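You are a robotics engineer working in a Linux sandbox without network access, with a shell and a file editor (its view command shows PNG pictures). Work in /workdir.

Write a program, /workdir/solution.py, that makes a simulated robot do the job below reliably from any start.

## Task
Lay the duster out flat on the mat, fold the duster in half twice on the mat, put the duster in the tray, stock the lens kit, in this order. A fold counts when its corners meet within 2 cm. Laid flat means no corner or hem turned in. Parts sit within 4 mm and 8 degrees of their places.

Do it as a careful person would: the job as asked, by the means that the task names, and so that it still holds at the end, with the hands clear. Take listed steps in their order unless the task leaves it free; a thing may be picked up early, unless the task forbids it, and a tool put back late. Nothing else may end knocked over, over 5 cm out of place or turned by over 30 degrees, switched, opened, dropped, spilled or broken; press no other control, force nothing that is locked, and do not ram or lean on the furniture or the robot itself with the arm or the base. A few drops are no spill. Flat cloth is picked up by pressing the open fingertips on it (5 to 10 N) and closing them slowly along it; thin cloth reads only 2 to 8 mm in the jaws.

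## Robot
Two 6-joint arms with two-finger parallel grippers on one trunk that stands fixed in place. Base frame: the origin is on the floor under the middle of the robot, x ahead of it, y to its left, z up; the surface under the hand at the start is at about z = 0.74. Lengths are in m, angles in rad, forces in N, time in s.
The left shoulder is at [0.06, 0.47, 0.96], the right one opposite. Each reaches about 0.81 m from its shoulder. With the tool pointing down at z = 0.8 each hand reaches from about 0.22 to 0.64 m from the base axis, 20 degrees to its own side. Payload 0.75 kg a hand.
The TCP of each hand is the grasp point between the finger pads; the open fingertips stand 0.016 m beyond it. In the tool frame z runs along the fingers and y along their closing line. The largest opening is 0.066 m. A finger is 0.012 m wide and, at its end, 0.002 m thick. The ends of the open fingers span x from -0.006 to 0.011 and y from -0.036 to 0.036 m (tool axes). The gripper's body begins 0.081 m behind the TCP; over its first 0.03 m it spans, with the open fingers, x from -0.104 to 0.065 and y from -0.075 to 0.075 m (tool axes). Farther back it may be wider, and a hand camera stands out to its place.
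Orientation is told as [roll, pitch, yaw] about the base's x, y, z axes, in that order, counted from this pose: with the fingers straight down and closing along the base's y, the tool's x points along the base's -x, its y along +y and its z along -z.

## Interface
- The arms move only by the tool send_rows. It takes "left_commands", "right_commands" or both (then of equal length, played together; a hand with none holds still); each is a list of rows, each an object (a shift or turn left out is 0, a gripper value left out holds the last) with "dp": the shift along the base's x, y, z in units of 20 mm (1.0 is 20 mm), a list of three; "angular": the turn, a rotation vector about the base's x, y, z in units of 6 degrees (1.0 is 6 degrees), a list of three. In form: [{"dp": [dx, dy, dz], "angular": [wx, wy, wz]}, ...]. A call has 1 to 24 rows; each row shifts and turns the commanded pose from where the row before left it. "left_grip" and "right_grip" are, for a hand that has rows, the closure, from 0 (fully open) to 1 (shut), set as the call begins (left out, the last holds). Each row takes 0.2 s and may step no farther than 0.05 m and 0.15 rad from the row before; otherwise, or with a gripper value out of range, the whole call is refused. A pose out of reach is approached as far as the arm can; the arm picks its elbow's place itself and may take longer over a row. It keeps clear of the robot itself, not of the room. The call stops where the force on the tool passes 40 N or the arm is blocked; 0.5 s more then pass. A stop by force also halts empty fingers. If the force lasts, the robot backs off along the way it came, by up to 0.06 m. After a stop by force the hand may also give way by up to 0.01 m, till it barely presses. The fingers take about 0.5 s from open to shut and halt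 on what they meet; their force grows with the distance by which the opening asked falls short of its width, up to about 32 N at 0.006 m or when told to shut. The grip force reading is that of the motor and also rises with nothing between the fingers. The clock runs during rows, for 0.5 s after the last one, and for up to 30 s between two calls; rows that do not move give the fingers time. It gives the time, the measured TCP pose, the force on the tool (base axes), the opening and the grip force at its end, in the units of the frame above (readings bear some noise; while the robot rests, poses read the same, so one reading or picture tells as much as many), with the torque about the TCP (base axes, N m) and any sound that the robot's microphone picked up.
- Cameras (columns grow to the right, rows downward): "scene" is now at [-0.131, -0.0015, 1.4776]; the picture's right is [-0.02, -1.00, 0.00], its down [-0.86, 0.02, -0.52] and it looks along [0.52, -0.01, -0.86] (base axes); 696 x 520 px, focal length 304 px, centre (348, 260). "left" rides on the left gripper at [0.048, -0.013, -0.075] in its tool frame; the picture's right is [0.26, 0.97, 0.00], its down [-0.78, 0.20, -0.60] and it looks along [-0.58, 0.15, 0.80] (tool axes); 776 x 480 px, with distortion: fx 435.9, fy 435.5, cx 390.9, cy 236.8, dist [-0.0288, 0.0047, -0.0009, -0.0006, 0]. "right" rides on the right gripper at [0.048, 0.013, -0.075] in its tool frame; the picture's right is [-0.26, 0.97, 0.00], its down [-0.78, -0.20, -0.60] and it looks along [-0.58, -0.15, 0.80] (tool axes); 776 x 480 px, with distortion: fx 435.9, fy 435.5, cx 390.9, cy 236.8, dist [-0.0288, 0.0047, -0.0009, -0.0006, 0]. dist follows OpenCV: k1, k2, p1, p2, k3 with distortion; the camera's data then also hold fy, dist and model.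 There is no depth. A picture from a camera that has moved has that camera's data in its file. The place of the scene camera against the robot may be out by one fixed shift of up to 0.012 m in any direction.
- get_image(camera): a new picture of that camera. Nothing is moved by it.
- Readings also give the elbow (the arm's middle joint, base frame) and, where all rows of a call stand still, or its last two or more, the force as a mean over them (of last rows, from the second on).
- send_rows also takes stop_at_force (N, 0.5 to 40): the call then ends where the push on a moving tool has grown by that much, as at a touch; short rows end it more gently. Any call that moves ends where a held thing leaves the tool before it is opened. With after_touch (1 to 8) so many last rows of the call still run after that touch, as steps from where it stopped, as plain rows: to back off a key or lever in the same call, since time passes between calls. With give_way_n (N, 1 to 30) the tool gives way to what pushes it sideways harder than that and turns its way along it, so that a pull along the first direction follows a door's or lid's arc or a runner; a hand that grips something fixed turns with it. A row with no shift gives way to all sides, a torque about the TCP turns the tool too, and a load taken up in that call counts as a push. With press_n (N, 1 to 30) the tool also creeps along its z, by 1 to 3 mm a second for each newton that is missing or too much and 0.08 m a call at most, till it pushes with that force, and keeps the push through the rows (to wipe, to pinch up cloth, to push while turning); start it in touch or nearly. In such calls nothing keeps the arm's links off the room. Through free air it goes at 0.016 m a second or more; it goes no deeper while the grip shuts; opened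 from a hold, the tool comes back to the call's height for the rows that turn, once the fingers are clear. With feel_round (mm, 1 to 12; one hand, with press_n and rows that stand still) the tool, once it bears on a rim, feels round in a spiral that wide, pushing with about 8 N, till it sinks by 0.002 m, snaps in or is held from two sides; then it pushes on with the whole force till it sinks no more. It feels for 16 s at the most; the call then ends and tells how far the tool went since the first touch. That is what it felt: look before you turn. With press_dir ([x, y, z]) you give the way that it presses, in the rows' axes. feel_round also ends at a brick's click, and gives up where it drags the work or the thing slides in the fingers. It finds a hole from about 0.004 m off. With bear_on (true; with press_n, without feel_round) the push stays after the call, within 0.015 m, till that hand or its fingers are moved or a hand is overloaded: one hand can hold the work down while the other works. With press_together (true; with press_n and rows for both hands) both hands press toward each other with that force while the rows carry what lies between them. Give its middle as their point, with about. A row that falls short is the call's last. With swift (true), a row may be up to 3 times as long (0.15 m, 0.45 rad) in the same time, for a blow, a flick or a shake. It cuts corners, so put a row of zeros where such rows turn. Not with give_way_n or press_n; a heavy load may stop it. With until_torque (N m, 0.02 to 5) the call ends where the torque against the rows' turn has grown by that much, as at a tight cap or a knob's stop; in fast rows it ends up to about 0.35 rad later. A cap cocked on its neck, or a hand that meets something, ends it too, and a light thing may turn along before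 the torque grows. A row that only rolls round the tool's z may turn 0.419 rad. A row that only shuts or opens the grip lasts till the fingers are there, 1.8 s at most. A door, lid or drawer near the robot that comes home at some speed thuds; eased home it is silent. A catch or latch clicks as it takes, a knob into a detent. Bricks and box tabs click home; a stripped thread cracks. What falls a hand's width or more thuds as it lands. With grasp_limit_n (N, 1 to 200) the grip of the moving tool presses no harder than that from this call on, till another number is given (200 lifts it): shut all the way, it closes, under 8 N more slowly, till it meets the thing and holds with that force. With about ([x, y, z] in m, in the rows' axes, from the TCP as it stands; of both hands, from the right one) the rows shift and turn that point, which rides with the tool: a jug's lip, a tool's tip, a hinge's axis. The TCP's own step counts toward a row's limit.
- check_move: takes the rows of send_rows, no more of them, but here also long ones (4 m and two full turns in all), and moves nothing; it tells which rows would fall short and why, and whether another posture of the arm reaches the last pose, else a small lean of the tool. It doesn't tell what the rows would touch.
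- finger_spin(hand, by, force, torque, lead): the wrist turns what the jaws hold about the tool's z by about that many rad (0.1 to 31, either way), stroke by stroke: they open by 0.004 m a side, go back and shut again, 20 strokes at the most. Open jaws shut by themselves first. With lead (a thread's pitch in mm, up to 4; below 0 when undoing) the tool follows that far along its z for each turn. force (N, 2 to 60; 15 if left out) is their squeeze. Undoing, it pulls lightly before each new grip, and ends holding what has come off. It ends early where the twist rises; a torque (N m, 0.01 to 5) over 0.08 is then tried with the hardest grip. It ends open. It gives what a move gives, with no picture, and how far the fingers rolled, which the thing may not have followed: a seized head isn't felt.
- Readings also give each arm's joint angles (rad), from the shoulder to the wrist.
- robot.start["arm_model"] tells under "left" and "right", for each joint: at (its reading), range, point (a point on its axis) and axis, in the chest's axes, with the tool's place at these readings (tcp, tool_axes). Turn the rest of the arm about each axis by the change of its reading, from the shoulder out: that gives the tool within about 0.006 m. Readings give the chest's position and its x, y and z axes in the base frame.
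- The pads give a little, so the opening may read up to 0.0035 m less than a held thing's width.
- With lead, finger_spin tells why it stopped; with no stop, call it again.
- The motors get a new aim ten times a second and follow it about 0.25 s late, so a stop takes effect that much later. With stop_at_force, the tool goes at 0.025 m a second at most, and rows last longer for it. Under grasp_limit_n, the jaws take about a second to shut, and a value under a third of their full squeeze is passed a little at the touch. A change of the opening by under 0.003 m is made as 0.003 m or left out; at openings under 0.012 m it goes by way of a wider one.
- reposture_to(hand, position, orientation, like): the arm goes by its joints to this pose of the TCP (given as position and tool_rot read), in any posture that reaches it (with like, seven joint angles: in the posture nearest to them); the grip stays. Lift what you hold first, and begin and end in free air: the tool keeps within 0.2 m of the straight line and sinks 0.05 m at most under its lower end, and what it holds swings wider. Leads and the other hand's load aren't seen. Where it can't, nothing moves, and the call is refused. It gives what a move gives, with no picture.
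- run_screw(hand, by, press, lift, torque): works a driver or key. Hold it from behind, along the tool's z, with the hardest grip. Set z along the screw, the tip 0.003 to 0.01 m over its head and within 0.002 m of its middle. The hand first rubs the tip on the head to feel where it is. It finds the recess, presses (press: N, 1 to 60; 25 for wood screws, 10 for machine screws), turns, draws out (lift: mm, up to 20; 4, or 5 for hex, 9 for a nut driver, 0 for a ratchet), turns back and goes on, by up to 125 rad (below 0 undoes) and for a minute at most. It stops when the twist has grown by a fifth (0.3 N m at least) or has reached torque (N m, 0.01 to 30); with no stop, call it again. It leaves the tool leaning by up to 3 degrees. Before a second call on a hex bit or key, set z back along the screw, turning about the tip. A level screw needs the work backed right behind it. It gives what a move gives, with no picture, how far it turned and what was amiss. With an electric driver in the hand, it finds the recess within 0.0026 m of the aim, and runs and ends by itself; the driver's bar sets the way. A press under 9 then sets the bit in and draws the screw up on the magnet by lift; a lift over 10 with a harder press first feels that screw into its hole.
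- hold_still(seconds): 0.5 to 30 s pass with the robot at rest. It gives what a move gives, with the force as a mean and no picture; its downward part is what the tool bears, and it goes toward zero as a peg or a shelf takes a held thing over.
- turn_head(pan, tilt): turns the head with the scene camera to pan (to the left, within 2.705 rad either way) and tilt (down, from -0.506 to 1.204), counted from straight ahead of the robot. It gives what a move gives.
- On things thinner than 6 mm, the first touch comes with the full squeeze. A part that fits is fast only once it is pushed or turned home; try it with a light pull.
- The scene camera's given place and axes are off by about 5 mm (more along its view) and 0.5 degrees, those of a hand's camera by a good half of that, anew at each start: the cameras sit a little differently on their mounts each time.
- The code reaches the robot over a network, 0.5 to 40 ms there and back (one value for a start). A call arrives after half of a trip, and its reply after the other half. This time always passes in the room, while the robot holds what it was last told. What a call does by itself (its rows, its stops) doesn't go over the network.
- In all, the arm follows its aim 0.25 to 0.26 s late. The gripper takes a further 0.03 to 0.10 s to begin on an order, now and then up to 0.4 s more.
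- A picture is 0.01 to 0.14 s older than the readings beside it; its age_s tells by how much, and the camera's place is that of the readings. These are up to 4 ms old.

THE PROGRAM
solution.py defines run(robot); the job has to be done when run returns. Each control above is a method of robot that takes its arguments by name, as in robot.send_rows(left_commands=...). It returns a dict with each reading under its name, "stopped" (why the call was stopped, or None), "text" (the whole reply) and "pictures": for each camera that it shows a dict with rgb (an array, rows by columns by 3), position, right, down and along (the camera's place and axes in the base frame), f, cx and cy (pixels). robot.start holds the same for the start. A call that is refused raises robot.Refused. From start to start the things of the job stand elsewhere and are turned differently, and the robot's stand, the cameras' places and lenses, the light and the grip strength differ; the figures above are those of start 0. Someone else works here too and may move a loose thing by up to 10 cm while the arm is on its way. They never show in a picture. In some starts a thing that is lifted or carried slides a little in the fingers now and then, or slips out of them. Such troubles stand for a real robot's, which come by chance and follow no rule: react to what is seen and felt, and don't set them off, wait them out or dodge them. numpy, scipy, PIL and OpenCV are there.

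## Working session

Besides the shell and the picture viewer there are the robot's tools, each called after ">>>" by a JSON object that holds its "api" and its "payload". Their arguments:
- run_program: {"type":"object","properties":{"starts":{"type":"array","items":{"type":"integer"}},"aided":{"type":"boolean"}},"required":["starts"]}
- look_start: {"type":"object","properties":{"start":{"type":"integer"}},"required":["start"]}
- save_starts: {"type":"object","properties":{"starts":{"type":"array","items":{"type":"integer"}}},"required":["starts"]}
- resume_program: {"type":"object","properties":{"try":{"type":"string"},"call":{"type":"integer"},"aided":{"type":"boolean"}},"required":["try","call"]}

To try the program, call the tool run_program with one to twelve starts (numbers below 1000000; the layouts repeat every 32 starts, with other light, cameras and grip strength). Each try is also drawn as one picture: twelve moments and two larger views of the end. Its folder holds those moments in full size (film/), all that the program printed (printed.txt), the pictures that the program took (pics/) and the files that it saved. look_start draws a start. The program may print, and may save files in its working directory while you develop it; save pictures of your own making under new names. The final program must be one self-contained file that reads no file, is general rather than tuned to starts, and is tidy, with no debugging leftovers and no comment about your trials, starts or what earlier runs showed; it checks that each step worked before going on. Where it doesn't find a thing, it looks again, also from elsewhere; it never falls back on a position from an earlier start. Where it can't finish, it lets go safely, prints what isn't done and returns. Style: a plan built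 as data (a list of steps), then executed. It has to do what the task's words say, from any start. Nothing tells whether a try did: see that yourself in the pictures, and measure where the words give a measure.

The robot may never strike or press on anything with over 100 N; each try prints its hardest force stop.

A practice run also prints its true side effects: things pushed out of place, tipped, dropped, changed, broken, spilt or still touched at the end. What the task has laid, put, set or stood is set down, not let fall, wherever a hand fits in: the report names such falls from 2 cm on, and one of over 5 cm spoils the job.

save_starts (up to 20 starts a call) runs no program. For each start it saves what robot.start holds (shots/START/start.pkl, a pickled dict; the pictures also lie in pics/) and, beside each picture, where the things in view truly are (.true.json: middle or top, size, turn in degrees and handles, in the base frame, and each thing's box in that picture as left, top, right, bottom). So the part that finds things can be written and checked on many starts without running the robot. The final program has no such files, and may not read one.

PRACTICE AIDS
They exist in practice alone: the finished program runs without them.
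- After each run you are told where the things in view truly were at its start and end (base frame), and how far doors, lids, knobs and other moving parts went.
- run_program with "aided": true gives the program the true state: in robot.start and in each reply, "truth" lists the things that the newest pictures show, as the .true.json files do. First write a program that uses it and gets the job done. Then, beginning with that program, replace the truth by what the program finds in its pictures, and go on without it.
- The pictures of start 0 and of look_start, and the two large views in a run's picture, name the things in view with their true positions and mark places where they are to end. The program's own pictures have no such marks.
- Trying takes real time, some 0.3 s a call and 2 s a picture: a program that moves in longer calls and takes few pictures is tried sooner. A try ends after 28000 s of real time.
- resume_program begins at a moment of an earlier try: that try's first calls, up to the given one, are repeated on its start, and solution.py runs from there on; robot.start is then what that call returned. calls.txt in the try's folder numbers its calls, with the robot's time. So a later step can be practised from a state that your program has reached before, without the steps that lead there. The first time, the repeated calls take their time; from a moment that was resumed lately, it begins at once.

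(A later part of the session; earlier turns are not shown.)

```bash
cd /workdir; cat src/25_fitting.py src/30_arms.py
```

```text
# ---------------------------------------------------------------- fitting shapes to pictures

def log_colours(view, blur=0.8):
    return np.log(cv2.GaussianBlur(view.rgb.astype(np.float32), (0, 0), blur) + 12)


def read_at(picture, view, points):
    """The picture's values where it shows these points; not a number outside it."""
    pixels = np.clip(view.project(points), -1e4, 1e4).astype(np.float32).reshape(len(points), -1, 2)
    values = cv2.remap(picture, pixels[..., 0], pixels[..., 1], cv2.INTER_LINEAR, borderValue=[np.nan] * 4)
    return values.reshape(points.shape[:-1] + picture.shape[2:])


def grid_round(centre, half, step):
    lines = [middle + np.arange(-reach, reach + pace / 2, pace) for middle, reach, pace in zip(centre, half, step)]
    return np.stack(np.meshgrid(*lines), -1).reshape(-1, len(centre))


def fit(score, guess, spread, blurs):
    """The values near a guess that score best, and their score.

    Ever closer swarms of values are tried; score also takes the width of the edges that it is to look for.
    """
    random = np.random.default_rng(0)
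    middle, scatter = np.zeros(len(guess)), np.eye(len(guess))
    for blur in np.geomspace(*blurs, 14):
        tries = random.multivariate_normal(middle, scatter, 300)
        scores = score(guess + tries * spread, blur) - 0.004 * np.sum(tries ** 2, axis=1)
        best = tries[np.argsort(-scores)[:40]]
        scatter = 0.3 * scatter + 0.7 * (best - middle).T @ (best - middle) / len(best)
        middle = best.mean(0)
    found = guess + middle * spread
    return found, score(found[None], blurs[1])[0]


FINGER_EDGES = [((0.0146, 0.045, -0.0135), (0.0075, 0.0353, 0.0165), (1, 0, 0.6)),
                ((0.0075, 0.0333, 0.0165), (-0.0023, 0.0333, 0.0165), (0, -1, 0)),
                ((-0.0023, 0.0333, 0.0165), (-0.0076, 0.0333, -0.0135), (0, -1, 0))]


def camera_offset(views):
    """How far a hand's camera sits from its given place, by the open fingers in views in the tool's frame."""
    light = np.max([log_colours(view).mean(2) for view in views], axis=0)
    points = np.vstack([np.linspace(start, end, 13)[1:-1] for start, end, _ in FINGER_EDGES])
    outward = np.repeat([way for _, _, way in FINGER_EDGES], 11, axis=0)
    points, outward = (np.vstack([one, one * [1, -1, 1]]) for one in (points, outward))

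    def score(offsets, blur):
        outside, inside = (read_at(light, views[0], points - offsets[:, None] + way * blur * outward) for way in (1, -1))
        return np.nan_to_num((outside - inside) / (np.abs(outside - inside) + 0.3)).mean(1)

    return fit(score, np.zeros(3), np.full(3, 0.004), (0.003, 0.0003))[0]


# ---------------------------------------------------------------- the robot

class Rig:
    """Moves the arms and takes pictures, correcting both by what calibrate found."""

    def __init__(self, robot):
        self.robot, self.state = robot, robot.start
        self.errors = {camera: np.zeros(9) for camera in ("scene", *HANDS)}
        self.random = np.random.default_rng(0)
        self.backdrop = None
        self.trail = dict.fromkeys(HANDS, 1)  # 1 where held cloth leaves the jaws towards the heading yaw, else -1

    def reading(self, hand):
        axes = Rotation.from_euler("xyz", self.state[hand + "_tool_rot"]).as_matrix() @ FINGERS_DOWN
        return np.array(self.state[hand + "_position"]), axes

    def corrected(self, hand, p, axes, sign=1):
        twist = sign * posture(hand, p, axes)[1] @ self.errors[hand][:6]
        return p + twist[3:], turn(twist[:3]) @ axes

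    def tool(self, hand):
        return self.corrected(hand, *self.reading(hand))

    def tips(self, hand):
        p, axes = self.tool(hand)
        return p + FINGERTIP * axes[:, 2]

    def pose(self, hand):
        p, axes = self.tool(hand)
        lean = np.degrees(np.arccos(np.clip(-axes[2, 2], -1, 1))) * towards(heading(axes[:, 2]))
        yaw, ahead = heading((leaning(*lean).T @ axes)[:, 1]) - 90, bearing(hand, p)
        return np.r_[p, ahead + wrap(yaw - ahead), lean]

    def width(self, hand):
        return self.state[hand + "_width"]

    def force(self, hand):
        return np.array(self.state[hand + "_contact_force"])

    def shot(self, camera):
        """An uncorrected view, and a function that corrects it for given errors."""
        view = View.of(self.robot.get_image(camera=camera)["pictures"][camera])
        if camera == "scene":
            return view, lambda errors: view.moved(errors[:6], view.position)
        p, axes = self.reading(camera)
        twists = posture(camera, p, axes)[1]
        return view, lambda errors: view.moved(
            twists @ errors[:6] + np.r_[0, 0, 0, axes @ errors[6:]], p)

    def look(self, camera):
        return self.shot(camera)[1](self.errors[camera])

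    def send(self, rows, grip=None, **options):
        """Play rows of (shift, turn) for each hand; grip gives openings. True if all were played."""
        for hand, opening in (grip or {}).items():
            options[hand + "_grip"] = 1 - opening / FULL_OPENING
        for first in range(0, max(map(len, rows.values())), 24):
            commands = {hand + "_commands": [{"dp": list(shift / 0.02), "angular": list(np.degrees(spin) / 6)}
                                             for shift, spin in steps[first:first + 24]]
                        for hand, steps in rows.items()}
            self.state = self.robot.send_rows(**commands, **options)
            show(self, rows)  #D
            if self.state["stopped"] or "short by" in self.state["text"]:
                return False
        return True

    def shift(self, shifts, step=0.02, rows=1, **options):
        rows = max(rows, *(int(np.ceil(norm(shift) / step)) for shift in shifts.values()))
        return self.send({hand: [(np.asarray(shift, float) / rows, np.zeros(3))] * rows
                          for hand, shift in shifts.items()}, **options)

    def stay(self, hands, rows=1, **options):
        return self.shift({hand: np.zeros(3) for hand in hands}, rows=rows, **options)

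    def rows_through(self, paths):
        rows = {}
        for hand, poses in paths.items():
            stations = [self.reading(hand)] + [self.corrected(hand, pose[:3], tool_axes(*pose[3:]), -1) for pose in poses]
            rows[hand] = [(b[0] - a[0], turn_between(a[1], b[1])) for a, b in zip(stations, stations[1:])]
        split = {hand: [] for hand in rows}
        for together in zip(*rows.values()):
            parts = 1 + int(max(max(norm(shift) / 0.049, norm(spin) / 0.145) for shift, spin in together))
            for hand, (shift, spin) in zip(rows, together):
                split[hand] += [(shift / parts, spin / parts)] * parts
        return split

    def move(self, paths, step=0.04, **options):
        """Take each hand through its poses (one, or as many as the other's), leaning it where reach needs that."""
        paths = {hand: np.vstack([self.pose(hand), path]) for hand, path in paths.items()}
        for hand, path in paths.items():
            ahead = bearing(hand, path.T)
            path[:, 3] = ahead + wrap(path[:, 3] - ahead)
        dense = {hand: [] for hand in paths}
        for leg in range(1, max(map(len, paths.values()))):
            count = 1 + int(max(max(norm(change[:3]) / step, norm(change[3:]) / 6)
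                                for change in (path[leg] - path[leg - 1] for path in paths.values())))
            for hand, path in paths.items():
                dense[hand] += [within_reach(hand, pose) for pose in np.linspace(*path[leg - 1:leg + 1], count + 1)[1:]]
        for _ in range(5):
            if self.send(self.rows_through(dense), **options):
                return True
            done = np.argmin(sum(norm((np.array(poses) - self.pose(hand)) * POSE_SCALE, axis=1)
                                 for hand, poses in dense.items()))
            dense = {hand: poses[done + 2:] for hand, poses in dense.items()}
            if "left the tool" not in (self.state["stopped"] or "left the tool") or not any(dense.values()):
                break
        return False

    def settle(self, poses, within=0.0015, **options):
        """Repeat a short move till the soft joints have really got there, or what lies below holds the hand up."""
        poses = {hand: np.array(within_reach(hand, pose)) for hand, pose in poses.items()}
        for attempt in range(4):
            for hand, pose in poses.items():
                if attempt and self.force(hand)[2] > 12:
                    pose[2] = max(pose[2], self.pose(hand)[2])
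            misses = [self.pose(hand) - pose for hand, pose in poses.items()]
            if all(norm(miss[:3]) < within and norm(miss[3:]) < 500 * within for miss in misses):
                break
            self.move(poses, step=0.02, **options)

    def miss(self, hand, pose):
        """The turn and the shift that would take a hand to a pose."""
        p, axes = self.tool(hand)
        return np.r_[turn_between(axes, tool_axes(*pose[3:])), pose[:3] - p]

    def swoop(self, fixes, drop, deeper=0.0, **options):
        """Back off with every joint and come straight down again, moved by a fix, so that the joints stick as before."""
        rows = {}
        for hand, fix in fixes.items():
            twists = posture(hand, *self.reading(hand))[1]
            rates = np.linalg.solve(twists, np.r_[0, 0, 0, UP])
            way = np.where(np.abs(rates) > 0.5, np.sign(rates), [-1, 1, 1, 1, 1, 1])
            up = np.r_[0, 0, 0, UP] * drop
            aside = twists @ (way * np.radians([1.2, 0.8, 0.8, 3, 3, 3]))
            aside[5] = 0.006
            steps = [up, aside] + [(fix - aside) / 2] * 2 + [-up / 3] * round(3 + 3 * deeper / drop)
            rows[hand] = [(step[3:], step[:3]) for step in steps]
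        return self.send(rows, **options)

    def rise(self, hands, z):
        self.shift({hand: UP * max(0.0, z - self.pose(hand)[2]) for hand in hands}, step=0.03)

    def park(self, hands=HANDS):
        away = [hand for hand in hands if norm(self.pose(hand)[:3] - PARKED[hand][:3]) > 0.04]
        if away:
            self.move({hand: [np.r_[self.pose(hand)[:2], max(self.pose(hand)[2], 0.93), self.pose(hand)[3:]],
                              PARKED[hand]] for hand in away})

    def calibrate(self, shots, mat):
        """Refine the errors of joints and cameras, and the mat's place, by views of the mat's border."""
        joints = np.r_[np.radians([0.5, 0.5, 0.5, 2, 2, 3]), [0.0005] * 3]
        spread = np.r_[np.radians([0.5] * 3), [0.01] * 6, joints, joints]
        cameras = ("scene", *HANDS)
        known = np.array([self.errors[camera] for camera in cameras])
        seen = [(cameras.index(camera), correct, mat_border(view.rgb)) for camera, view, correct in shots]

        def misfit(x):
            errors = known + (x[2:] * spread).reshape(3, 9)
            return np.concatenate([off_border(correct(errors[i]), pixels, mat + x[:2] / 100) * 0.2
                                   for i, correct, pixels in seen if len(pixels) > 20] + [x[2:] * 0.5])

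        x = least_squares(misfit, np.zeros(29), loss="soft_l1", f_scale=0.5).x
        self.errors = dict(zip(cameras, known + (x[2:] * spread).reshape(3, 9)))
        log("calibrated", mat + x[:2] / 100, [(c, np.degrees(e[:6]).round(2).tolist(), (e[6:] * 1000).round(1).tolist()) if c != "scene" else (np.degrees(e[:3]).round(2).tolist(), (e[3:6] * 1000).round(1).tolist()) for c, e in self.errors.items()], "rms px", np.sqrt(np.mean(misfit(x)[:-27] ** 2)) * 5, [len(s[2]) for s in seen])  #D
        return mat + x[:2] / 100


SURVEY = [
    {"left": (-0.08, 0.17, 0.97, -55, 0, 0), "right": (-0.17, -0.24, 0.97, 50, 6, 8)},
    {"left": (0.02, 0.20, 0.88, -115, 0, 0), "right": (-0.13, -0.20, 0.88, 5, 20, 2)},
    {"left": (0.0, 0.07, 0.88, 15, 10, 3), "right": (-0.15, -0.22, 0.88, 95, 0, 15)},
]


def survey(rig):
    """Find the mat, and calibrate the arms and cameras on it. Returns its centre."""
    rig.move({hand: PARKED[hand] for hand in HANDS}, grip=dict.fromkeys(HANDS, FULL_OPENING))
    for pan, tilt in [(0.22, 0.9), (0.0, 1.0), (0.45, 0.9)]:
        rig.state = rig.robot.turn_head(pan=pan, tilt=tilt)
        shots = [("scene", *rig.shot("scene"))]
        table = shots[0][1].from_above([0.5, 0.2], 0.45, 0.002)
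        places = table.places(pixels_of(mat_mask(table.rgb)))
        if len(places) and np.all(np.abs(np.ptp(places, axis=0) - 2 * MAT_HALF) < 0.06):
            break
    else:
        raise Failed("the mat was not found")
    mat, rig.backdrop = (places.min(0) + places.max(0)) / 2, shots[0][1].rgb
    fingers = {hand: [] for hand in HANDS}
    for poses in SURVEY:
        rig.move({hand: np.add(pose, [*mat, 0, 0, 0, 0]) for hand, pose in poses.items()})
        rig.stay(HANDS)
        for hand in HANDS:
            shots.append((hand, *rig.shot(hand)))
            fingers[hand].append(shots[-1][1].in_frame(*rig.reading(hand)))
    for hand in HANDS:
        rig.errors[hand][6:] = camera_offset(fingers[hand])
    log("OFFSETS", [rig.errors[hand][6:] * 1000 for hand in HANDS])  #D
    return rig.calibrate(shots, mat)
```

```bash
cd /workdir; cat src/40_pinch.py src/60_fold.py
```

```text
# ---------------------------------------------------------------- taking hold of cloth

PRESS = {"press_n": 7, "press_dir": [0, 0, -1]}
PINCH_OPENING = 0.05


def wrist_for(hand, point, pleat, leeway, least_tilt=0, margin=0.015):
    """(cost, yaw, tilt) of the best way to pinch up a pleat of that heading at a point, or None."""
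    ahead = bearing(hand, point)
    options = []
    for off in range(-leeway, leeway + 1, 5 if leeway < 30 else 10):
        for yaw in (ahead + wrap(pleat + off - ahead), ahead + wrap(pleat + off + 180 - ahead)):
            if abs(yaw - ahead) > 115:
                continue
            for tilt in range(least_tilt, 42, 3):
                if all(reachable(hand, tips_at(point + side * margin * towards(ahead), z, yaw, tilt))
                       for side, z in [(1, TABLE), (-1, TABLE), (0, TABLE + 0.06)]):
                    options.append((abs(off) + 0.3 * tilt + 0.1 * abs(yaw - ahead), yaw, tilt))
                    break
    return min(options, default=None)


def roll_of(rig, hand):
    return np.degrees(np.arcsin(rig.tool(hand)[1][2, 1]))


def rock(rig, rolls, rows):
    """Press the fingertips down while rolling them. Returns each hand's roll and height."""
    still = np.zeros(3)
    rig.send({hand: [(still, at(towards(rig.pose(hand)[3]), 0) * np.radians(roll - roll_of(rig, hand)) / 2)] * 2
              + [(still, still)] * rows for hand, roll in rolls.items()}, **PRESS)
    return {hand: (roll_of(rig, hand), rig.tips(hand)[2]) for hand in rolls}


def press_level(rig, hands):
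    """Press both fingertips of each hand on the table: it sits lowest where they are level."""
    one = rock(rig, dict.fromkeys(hands, -4), 7)
    other = rock(rig, dict.fromkeys(hands, 4), 2)
    level = {hand: np.clip((one[hand][0] + other[hand][0]) / 2 + np.degrees(
        (one[hand][1] - other[hand][1]) / (rig.width(hand) + 0.002)), -3, 3) for hand in hands}
    got = rock(rig, level, 1)
    if any(abs(got[hand][0] - level[hand]) > 0.5 for hand in hands):
        got = rock(rig, level, 1)
    log("level", level, got)  #D


@dataclass
class Hold:
    """Where to pinch: at a tip of the cloth, in a pleat of that heading.

    With an offset the outer fingertip stands that far from the tip; without, the jaws close across the tip.
    """
    tip: Tip
    pleat: float
    offset: np.ndarray = None

    @classmethod
    def across(cls, tip):
        return cls(tip, heading(tip.outward))

    def wrist(self, hand):
        if self.offset is None:
            return wrist_for(hand, self.tip.point - 0.02 * self.tip.outward, self.pleat, 50)
        return wrist_for(hand, self.tip.point + self.offset - 0.01 * self.tip.outward, self.pleat, 20, 15)


def viewpoint(point, z, yaw, tilt, aside=0.0):
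    """A pose from which the hand's camera sees a point between the open fingers."""
    pose = tips_at(point, z, yaw, tilt)
    pose[:3] = at(point, z) - tool_axes(*pose[3:]) @ [-0.028, aside, 0.095]
    return pose


def height_of(views, point):
    """The height of the cloth's border, which the first view shows over a point of the table."""
    masks = [duster_mask(view.rgb) for view in views]
    pixel = views[0].project(at(point, TABLE))
    steps = np.linspace(-0.012, 0.012, 25)
    square = np.array([(x, y, 0) for x in steps for y in steps])

    def mismatch(z):
        points = views[0].on_plane(pixel, z) + square
        one, other = (sample(mask, view.project(points)) for mask, view in zip(masks, views))
        return np.mean(one != other) + 0.3 * (z - TABLE)

    return min(TABLE + np.arange(0, 0.05, 0.002), key=mismatch)


def pinch_spot(views, hold, yaw, opening):
    """Where to close the jaws, from two close views of the tip; None if it is not there."""
    def cloth_at(z, around, radius):
        chart = views[0].from_above(around, 0.08, 0.0005, z)
        mask = opened(duster_mask(chart.rgb), 5)
        places = chart.places(pixels_of(mask))
        return chart, mask, places[norm(places - around, axis=1) < radius]

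    _, _, cloth = cloth_at(TABLE, hold.tip.point, 0.035 if hold.offset is not None else 0.05)
    if len(cloth) < 50:
        save("p", views[0].rgb, text="none")  #D
        return None
    seen = cloth[np.argmax(cloth @ hold.tip.outward)]
    z = height_of(views, seen)
    end = views[0].on_plane(views[0].project(at(seen, TABLE)), z)[:2]
    chart, mask, cloth = cloth_at(z, end, 0.025)
    across, steps = towards(yaw + 90), np.arange(-0.05, 0.0501, 0.001)
    if hold.offset is not None:
        spot = end + hold.offset - across * np.sign(across @ hold.tip.outward) * opening / 2
    else:
        inward = unit(cloth.mean(0) - end)
        for depth in np.arange(0.014, 0.029, 0.002):
            covered = steps[sample(mask, chart.pixels(end + depth * inward + steps[:, None] * across))]
            if len(covered) > 1000 * opening + 3:
                break
        if len(covered) == 0:
            return None
        slack = max(0, (np.ptp(covered) - opening) / 2 - 0.003)
        middle = (covered[0] + covered[-1]) / 2
        spot = end + depth * inward + across * (middle - np.clip(middle, -slack, slack))
    save("p", chart.rgb, chart.pixels(np.array([hold.tip.point, end, spot + across * opening / 2, spot - across * opening / 2])), f"z{(z - TABLE) * 1000:.0f} {off_corner(at(end, z))}")  #D
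    return spot


def holding(rig, hand):
    return 0.0002 < rig.width(hand) < 0.025 and rig.state[hand + "_grip_force"] > 1.5


def touch_down(rig, spots, wrists, opening, within, aim=None):
    """Press the level fingertips on the spots, after rehearsing the way in the air; land again where they miss.

    After each landing, aim may tell a better spot for the hand.
    """
    hover = 0.016
    poses = {hand: tips_at(spot, TABLE + hover, *wrists[hand]) for hand, spot in spots.items()}
    rig.move({hand: [pose + np.r_[height * UP, 0, 0, 0] for height in (0.03, 0.004)] for hand, pose in poses.items()},
             step=0.03, grip=dict.fromkeys(spots, opening))
    for _ in range(2):
        rig.swoop({hand: rig.miss(hand, pose) for hand, pose in poses.items()}, 0.015)
    fixes, drop, deeper = {hand: rig.miss(hand, pose) * 0.7 for hand, pose in poses.items()}, 0.015, hover
    for attempt in range(6):
        rig.swoop(fixes, drop, deeper)
        rig.stay(fixes, rows=4, **PRESS)
        if aim:
            poses = {hand: tips_at(aim(hand), TABLE + hover, *wrists[hand]) for hand in fixes}
        misses = {hand: rig.miss(hand, poses[hand]) * [1, 1, 1, 1, 1, 0] for hand in fixes}
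        log("TOUCH", *[(h, (m[3:5] * 1000).round(1).tolist(), np.degrees(m[:3]).round(1).tolist(), rig.force(h)) for h, m in misses.items()])  #D
        fixes = {hand: miss for hand, miss in misses.items()
                 if max(norm(miss[3:]), 0.002 * abs(roll_of(rig, hand))) > within * (1 + 0.15 * attempt)}
        drop, deeper = 0.021, 0.0
        if not fixes:
            break


def shut_on(rig, hands):
    """Close the pressed fingertips along the cloth. Returns the hands that missed, opened again."""
    for hand in hands: hp(rig, hand)  #D
    for _ in range(3):
        if rig.stay(hands, grip=dict.fromkeys(hands, 0), grasp_limit_n=30, **PRESS) and all(
                rig.width(hand) < 0.006 for hand in hands):
            break
    rig.stay(hands)
    for hand in hands: hp(rig, hand); log("SHUT", _calls[0], hand, rig.width(hand), rig.state[hand + "_grip_force"], rig.tips(hand), own())  #D
    missed = [hand for hand in hands if not holding(rig, hand)]
    if missed:
        rig.shift({hand: 0.04 * UP for hand in missed})
    return missed


def close_on(rig, spots, wrists, opening, lift=0.055):
    """Press the fingertips on the spots, close them along the cloth and lift. Returns the hands that missed."""
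    poses = {hand: tips_at(spot, TABLE + 0.009, *wrists[hand]) for hand, spot in spots.items()}
    rig.move({hand: [pose + np.r_[height * UP, 0, 0, 0] for height in (0.04, 0.012)] for hand, pose in poses.items()},
             step=0.02, grip=dict.fromkeys(spots, opening))
    rig.settle(poses, 0.002)
    press_level(rig, spots)
    for _ in range(3):
        if rig.stay(spots, grip=dict.fromkeys(spots, 0), grasp_limit_n=30, **PRESS) and all(
                rig.width(hand) < 0.006 for hand in spots):
            break
    rig.shift({hand: lift * UP for hand in spots}, grip=dict.fromkeys(spots, 0), grasp_limit_n=200)
    for hand in spots: log("PINCH", hand, opening, wrists[hand], rig.width(hand), off_corner(rig.tips(hand)))  #D
    return [hand for hand in spots if not holding(rig, hand)]


def pinch(rig, holds):
    """Pinch up the cloth at each given hand's hold. True if every hand has it."""
    wrists = {hand: hold.wrist(hand)[1:] for hand, hold in holds.items()}
    waiting, opening = list(holds), PINCH_OPENING
    for hand, hold in holds.items():
        rig.trail[hand] = -np.sign(hold.tip.outward @ towards(wrists[hand][0]))
    rig.rise(waiting, 0.86)
    for attempt in range(3):
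        views = {hand: [] for hand in waiting}
        for aside in (0.03, 0.0):
            poses = {hand: viewpoint(holds[hand].tip.point, TABLE, *wrists[hand], aside * SIDE_OF[hand])
                     for hand in waiting}
            if aside and not attempt:
                poses = {hand: [np.r_[pose[:2], 0.88, pose[3:]], pose] for hand, pose in poses.items()}
            rig.move(poses, grip=dict.fromkeys(waiting, FULL_OPENING))
            for hand in waiting:
                views[hand].insert(0, rig.look(hand))
        spots = {hand: pinch_spot(views[hand], holds[hand], wrists[hand][0], opening) for hand in waiting}
        if any(spot is None for spot in spots.values()):
            return False
        waiting = close_on(rig, spots, wrists, opening)
        if not waiting:
            return True
        opening = min(FULL_OPENING, opening + 0.008)
    return False


def let_go(rig, hands, opening=0.03):
    rig.stay(hands, grip=dict.fromkeys(hands, opening))
    rig.rise(hands, 0.86)


def set_down(rig, hands):
    rig.move({hand: rig.pose(hand) - np.r_[max(0, rig.tips(hand)[2] - TABLE - 0.02) * UP, 0, 0, 0] for hand in hands})
    let_go(rig, hands)


def span(rig):
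    return norm(rig.tips("left") - rig.tips("right"))


def stretch(rig, most):
    """Part the hands till the cloth is taut, or to the given width."""
    apart = unit(rig.tips("left") - rig.tips("right"))
    for _ in range(4):
        before = span(rig)
        if before > most - 0.004 or not all(holding(rig, hand) for hand in HANDS):
            break
        way = apart * (most + 0.006 - before) / 2
        rig.shift({"left": way, "right": -way}, step=0.004, stop_at_force=5)
        log("stretch", before, span(rig))  #D
        if span(rig) < before + 0.004:
            break


def stroke_wrist(hand, start, end):
    farthest = max(start, end, key=lambda p: norm(p - SHOULDER[hand][:2]))
    return wrist_for(hand, farthest, bearing(hand, farthest), 0, 2, margin=0.002)


def share_in_reach(hand, start, shift):
    """How much of a stroke along the table a hand can make."""
    return next((share for share in np.arange(1, 0, -0.025) if stroke_wrist(hand, start, start + share * shift)), 0)


def drag(rig, strokes):
    """Press the shut fingertips of each hand on the cloth at a start and pull it along the table to an end."""
    wrists = {hand: stroke_wrist(hand, *stroke)[1:] for hand, stroke in strokes.items()}
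    rig.rise(strokes, 0.82)
    rig.move({hand: [tips_at(start, z, *wrists[hand]) for z in (0.82, TABLE + 0.025)]
              for hand, (start, _) in strokes.items()}, grip=dict.fromkeys(strokes, 0))
    rig.settle({hand: tips_at(start, TABLE + 0.008, *wrists[hand]) for hand, (start, _) in strokes.items()}, 0.003)
    rig.stay(strokes, rows=7, **PRESS)
    begun = {hand: rig.tips(hand)[:2] for hand in strokes}
    pieces = 1 + int(max(norm(end - start) for start, end in strokes.values()) / 0.025)
    for piece in range(1, pieces + 3):
        ways = {hand: begun[hand] + (end - start) * min(1, piece / pieces) - rig.tips(hand)[:2]
                for hand, (start, end) in strokes.items()}
        if piece > pieces and max(map(norm, ways.values())) < 0.004:
            break
        rig.shift({hand: at(way, 0) for hand, way in ways.items()}, step=0.008, **PRESS)
    rig.move({hand: rig.pose(hand) + np.r_[0.06 * UP, 0, 0, 0] for hand in strokes}, step=0.02)


# ---------------------------------------------------------------- folding

FOLD_OPENING = 0.056


def look_closely(rig, points, wrists):
    """A picture from each hand of its point on the table."""
    rig.rise(points, 0.83)
    rig.move({hand: viewpoint(point, TABLE + 0.02, *wrists[hand]) for hand, point in points.items()},
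             grip=dict.fromkeys(points, FULL_OPENING))
    rig.stay(points)
    return {hand: rig.look(hand) for hand in points}


def corner_in(view, point, outward):
    """The cloth's outermost place near a point."""
    chart = view.from_above(point - 0.02 * unit(outward), 0.04, 0.0005, TABLE + 0.002)
    places = chart.places(pixels_of(largest(opened(duster_mask(chart.rgb), 3))))
    if len(places) < 200:
        raise Failed("the duster is not where it was")
    corner = places[np.argsort(places @ outward)[-6:]].mean(0)
    save("p", chart.rgb, chart.pixels(np.array([point, corner])), f"{off_corner(corner)}"); log("CORNER", point, corner, ((corner - own()[off_corner(corner)[0], :2]) * 1000).round(1))  #D
    return corner


def side_middles(rig, sheet, wrists):
    """The middles of the sheet's left and right side, each from its hand's close looks at the ends."""
    ends = {hand: [] for hand in HANDS}
    for picks in ({"left": 0, "right": 2}, {"left": 3, "right": 1}):
        views = look_closely(rig, {hand: sheet.corners[i] for hand, i in picks.items()}, wrists)
        for hand, i in picks.items():
            outward = sum(unit(sheet.corners[i] - sheet.corners[(i + step) % 4]) for step in (-1, 1))
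            ends[hand].append(corner_in(views[hand], sheet.corners[i], outward))
    return {hand: np.mean(ends[hand], axis=0) for hand in HANDS}


def border_in(view, point, outward, z=TABLE + 0.001):
    """Where the cloth ends, on a line through a point near its border."""
    line = point + np.arange(-0.025, 0.02, 0.0003)[:, None] * outward
    cloth = sample(duster_mask(view.rgb), view.project(np.c_[line, np.full(len(line), z)]))
    if not cloth.any() or cloth[-1]:
        raise Failed("the duster's edge is not where it was")
    return line[np.flatnonzero(cloth)[-1]]


def land_on_border(rig, hand, point, outward, wrist, depth):
    """Press the fingertips down that far inside the cloth's border, as it lies when they hold it flat."""
    def aim(_):
        p, axes = rig.tool(hand)
        view, z = rig.look(hand), (p + lowest_edge(axes))[2]
        borders = [border_in(view, point + side * axes[:2, 1], outward, z) for side in (-0.02, 0.02)]
        c = p + lowest_edge(axes); save("h", view.rgb[::-1, ::-1][130:480, 160:620], [np.array([775 - 160, 479 - 130]) - view.project(q) for q in [c + axes[:, 1] * rig.width(hand) / 2, c - axes[:, 1] * rig.width(hand) / 2] + [at(q, z) for q in borders]], f"{[round((q - c[:2]) @ outward * 1000, 1) for q in borders]}"); log("AIM", hand, z, [round((q - c[:2]) @ outward * 1000, 1) for q in borders])  #D
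        return np.mean(borders, axis=0) - depth * outward

    touch_down(rig, {hand: point - depth * outward}, {hand: wrist}, FOLD_OPENING, 0.0015, aim)


def crest_poses(right, along, width, z, wrists, lean=(0, 0)):
    """Poses with the fingertips on a level line that starts at the right hand; wrists are (turn, tilt) against it."""
    return {hand: leant(tips_at(right + width * towards(along) * (hand == "left"), z, along + wrists[hand][0],
                                wrists[hand][1], along), np.array(lean)) for hand in HANDS}


def trail_down(rig, along, end, way, run, wrists, over):
    """Lift the held crest till the cloth hangs free, turn it to the heading along, and trail it down.

    The right hand travels in the direction way for the length run, and ends over end.
    """
    right, line = rig.tips("right")[:2], (rig.tips("left") - rig.tips("right"))[:2]
    width, begun = norm(line) + 0.002, heading(line)
    stations = [crest_poses(right, begun, width, 0.92, wrists)]
    stations += [crest_poses(right + share * (end - run * way - right), begun + share * (along - begun), width, 0.92, wrists)
                 for share in np.linspace(0, 1, 7)[1:]]
    rig.move({hand: [station[hand] for station in stations] for hand in HANDS}, step=0.025)
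    log("HUNG", own(), span(rig), width, [rig.width(h) for h in HANDS]); sv(rig, "hung")  #D
    require_hold(rig)
    course = [(1, 0.145, 0), (0.75, 0.118, 0.25), (0.45, 0.075, 0.6), (0.2, 0.035, 0.9), (0, 0.012, 1)]
    stations = [crest_poses(end - share * run * way, along, width, TABLE + height, wrists, -tilt * over * way)
                for share, height, tilt in course]
    rig.move({hand: [station[hand] for station in stations] for hand in HANDS}, step=0.015)
    rig.move(stations[-1])
    log("DOWN", _calls[0], own(), span(rig))  #D
    rig.stay(HANDS, grip=dict.fromkeys(HANDS, 0.02))
    rig.shift({hand: at(0.02 * way, 0.012) for hand in HANDS}, step=0.01)
    rig.rise(HANDS, 0.86)


def heading_across(sheet):
    return heading(np.sum(sheet.corners * [[1], [-1], [-1], [1]], axis=0))


def side_spots(rig, sheet, wrists):
    """The places on the sheet's left and right border that lie halfway along them."""
    middles = side_middles(rig, sheet, wrists)
    views = look_closely(rig, middles, wrists)
    return {hand: border_in(views[hand], middles[hand], SIDE_OF[hand] * towards(heading_across(sheet))) for hand in HANDS}


def require_hold(rig, hands=HANDS):
    if not all(holding(rig, hand) for hand in hands):
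        raise Failed("the duster slipped")


def wrist_at_right(point, along, least_tilt):
    """How the right hand reaches a border that runs square to along: its yaw and tilt, and the added depth."""
    reach = wrist_for("right", point, along, 25, least_tilt, margin=0.01)
    if reach is None:
        raise Failed("the duster is out of reach")
    log("WRIST", point, along, reach)  #D
    return reach[1:], 0.4 * FOLD_OPENING * abs(np.sin(np.radians(reach[1] - along)))


def fold_once(rig, mat):
    """Lift the duster by its middle and lay it down doubled, with the crease on the right."""
    sheet = sheet_seen(rig, mat, "before")
    along = heading_across(sheet)
    right, deeper = wrist_at_right(sheet.corners[1:3].mean(0) + 0.015 * towards(along), along, 11)
    wrists, inward = {"left": (along, 10), "right": right}, {"left": -towards(along), "right": towards(along)}
    borders = side_spots(rig, sheet, wrists)
    borders["right"] += deeper * inward["right"]
    waiting = HANDS
    for depth in (0.011, 0.014, 0.017):
        touch_down(rig, {hand: borders[hand] + depth * inward[hand] for hand in waiting}, wrists, FOLD_OPENING, 0.003)
        waiting = shut_on(rig, waiting)
        if not waiting:
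            break
    require_hold(rig)
    near = mat[0] - MAT_HALF[0] + 0.02
    reached = SHOULDER["left"][1] - np.sqrt(0.718 ** 2 - (near + span(rig) - SHOULDER["left"][0]) ** 2)
    end = np.array([near, max(mat[1] - MAT_HALF[1] + 0.035, 0.0, reached)])
    trail_down(rig, 0, end, towards(-90), min(0.2, 0.285 - end[1]), {"left": (0, 10), "right": (right[0] - along, 10)}, 20)


def lies_doubled(rig, mat):
    return has_shape(sheet_seen(rig, mat, "doubled?"), mat, SIDE / 2, SIDE, 0.018)


def slide(rig, hand, shift):
    """Slide the pressed fingertips along the table."""
    goal = rig.tips(hand)[:2] + shift
    for _ in range(4):
        way = goal - rig.tips(hand)[:2]
        if way @ unit(shift) < 0.002:
            break
        rig.shift({hand: at(way, 0)}, step=0.005, bear_on=True, **PRESS)
    log("SLID", (rig.tips(hand)[:2] - goal + shift) * 1000, own())  #D


def take_border(rig, hand, point, outward, wrist, depth):
    for deeper in (0, 0.0015, 0.003):
        land_on_border(rig, hand, point, outward, wrist, depth + deeper)
        if not shut_on(rig, [hand]):
            return
    raise Failed("the duster's edge could not be pinched")


def fold_twice(rig, mat):
    """Lift the doubled duster by its crease and its lower hem, and lay it down in four."""
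    sheet = sheet_seen(rig, mat, "once")
    along = heading_across(sheet)
    across = towards(along)
    right, deeper = wrist_at_right(sheet.corners[1:3].mean(0) + 0.005 * across, along, 32)
    wrists = {"left": (along - 180, 30), "right": right}
    borders = side_spots(rig, sheet, wrists)
    rig.move({"left": viewpoint(borders["left"] + 0.04 * across, TABLE + 0.03, along - 180, 40)})
    take_border(rig, "right", borders["right"] - 0.008 * across, -across, wrists["right"], 0.005 + deeper)
    # The upper layer is pushed back, so that the left hand gets the lower one, which then carries both.
    touch_down(rig, {"left": borders["left"] - 0.018 * across}, wrists, FULL_OPENING, 0.005)
    slide(rig, "left", -0.027 * across)
    rig.shift({"left": at(0.01 * across, 0.03)})
    take_border(rig, "left", borders["left"] + 0.004 * across, across, wrists["left"], 0.009)
    end = np.array([mat[0] - 0.13, rig.tips("right")[1]])
    trail_down(rig, 90, end, towards(180), 0.2, {"left": (-180, -35), "right": (right[0] - along, 35)}, 8)
    closeups(rig, mat)  #D


def lies_quartered(rig, mat):
    return has_shape(sheet_seen(rig, mat, "quartered?"), mat, SIDE / 2, SIDE / 2, 0.022)
```

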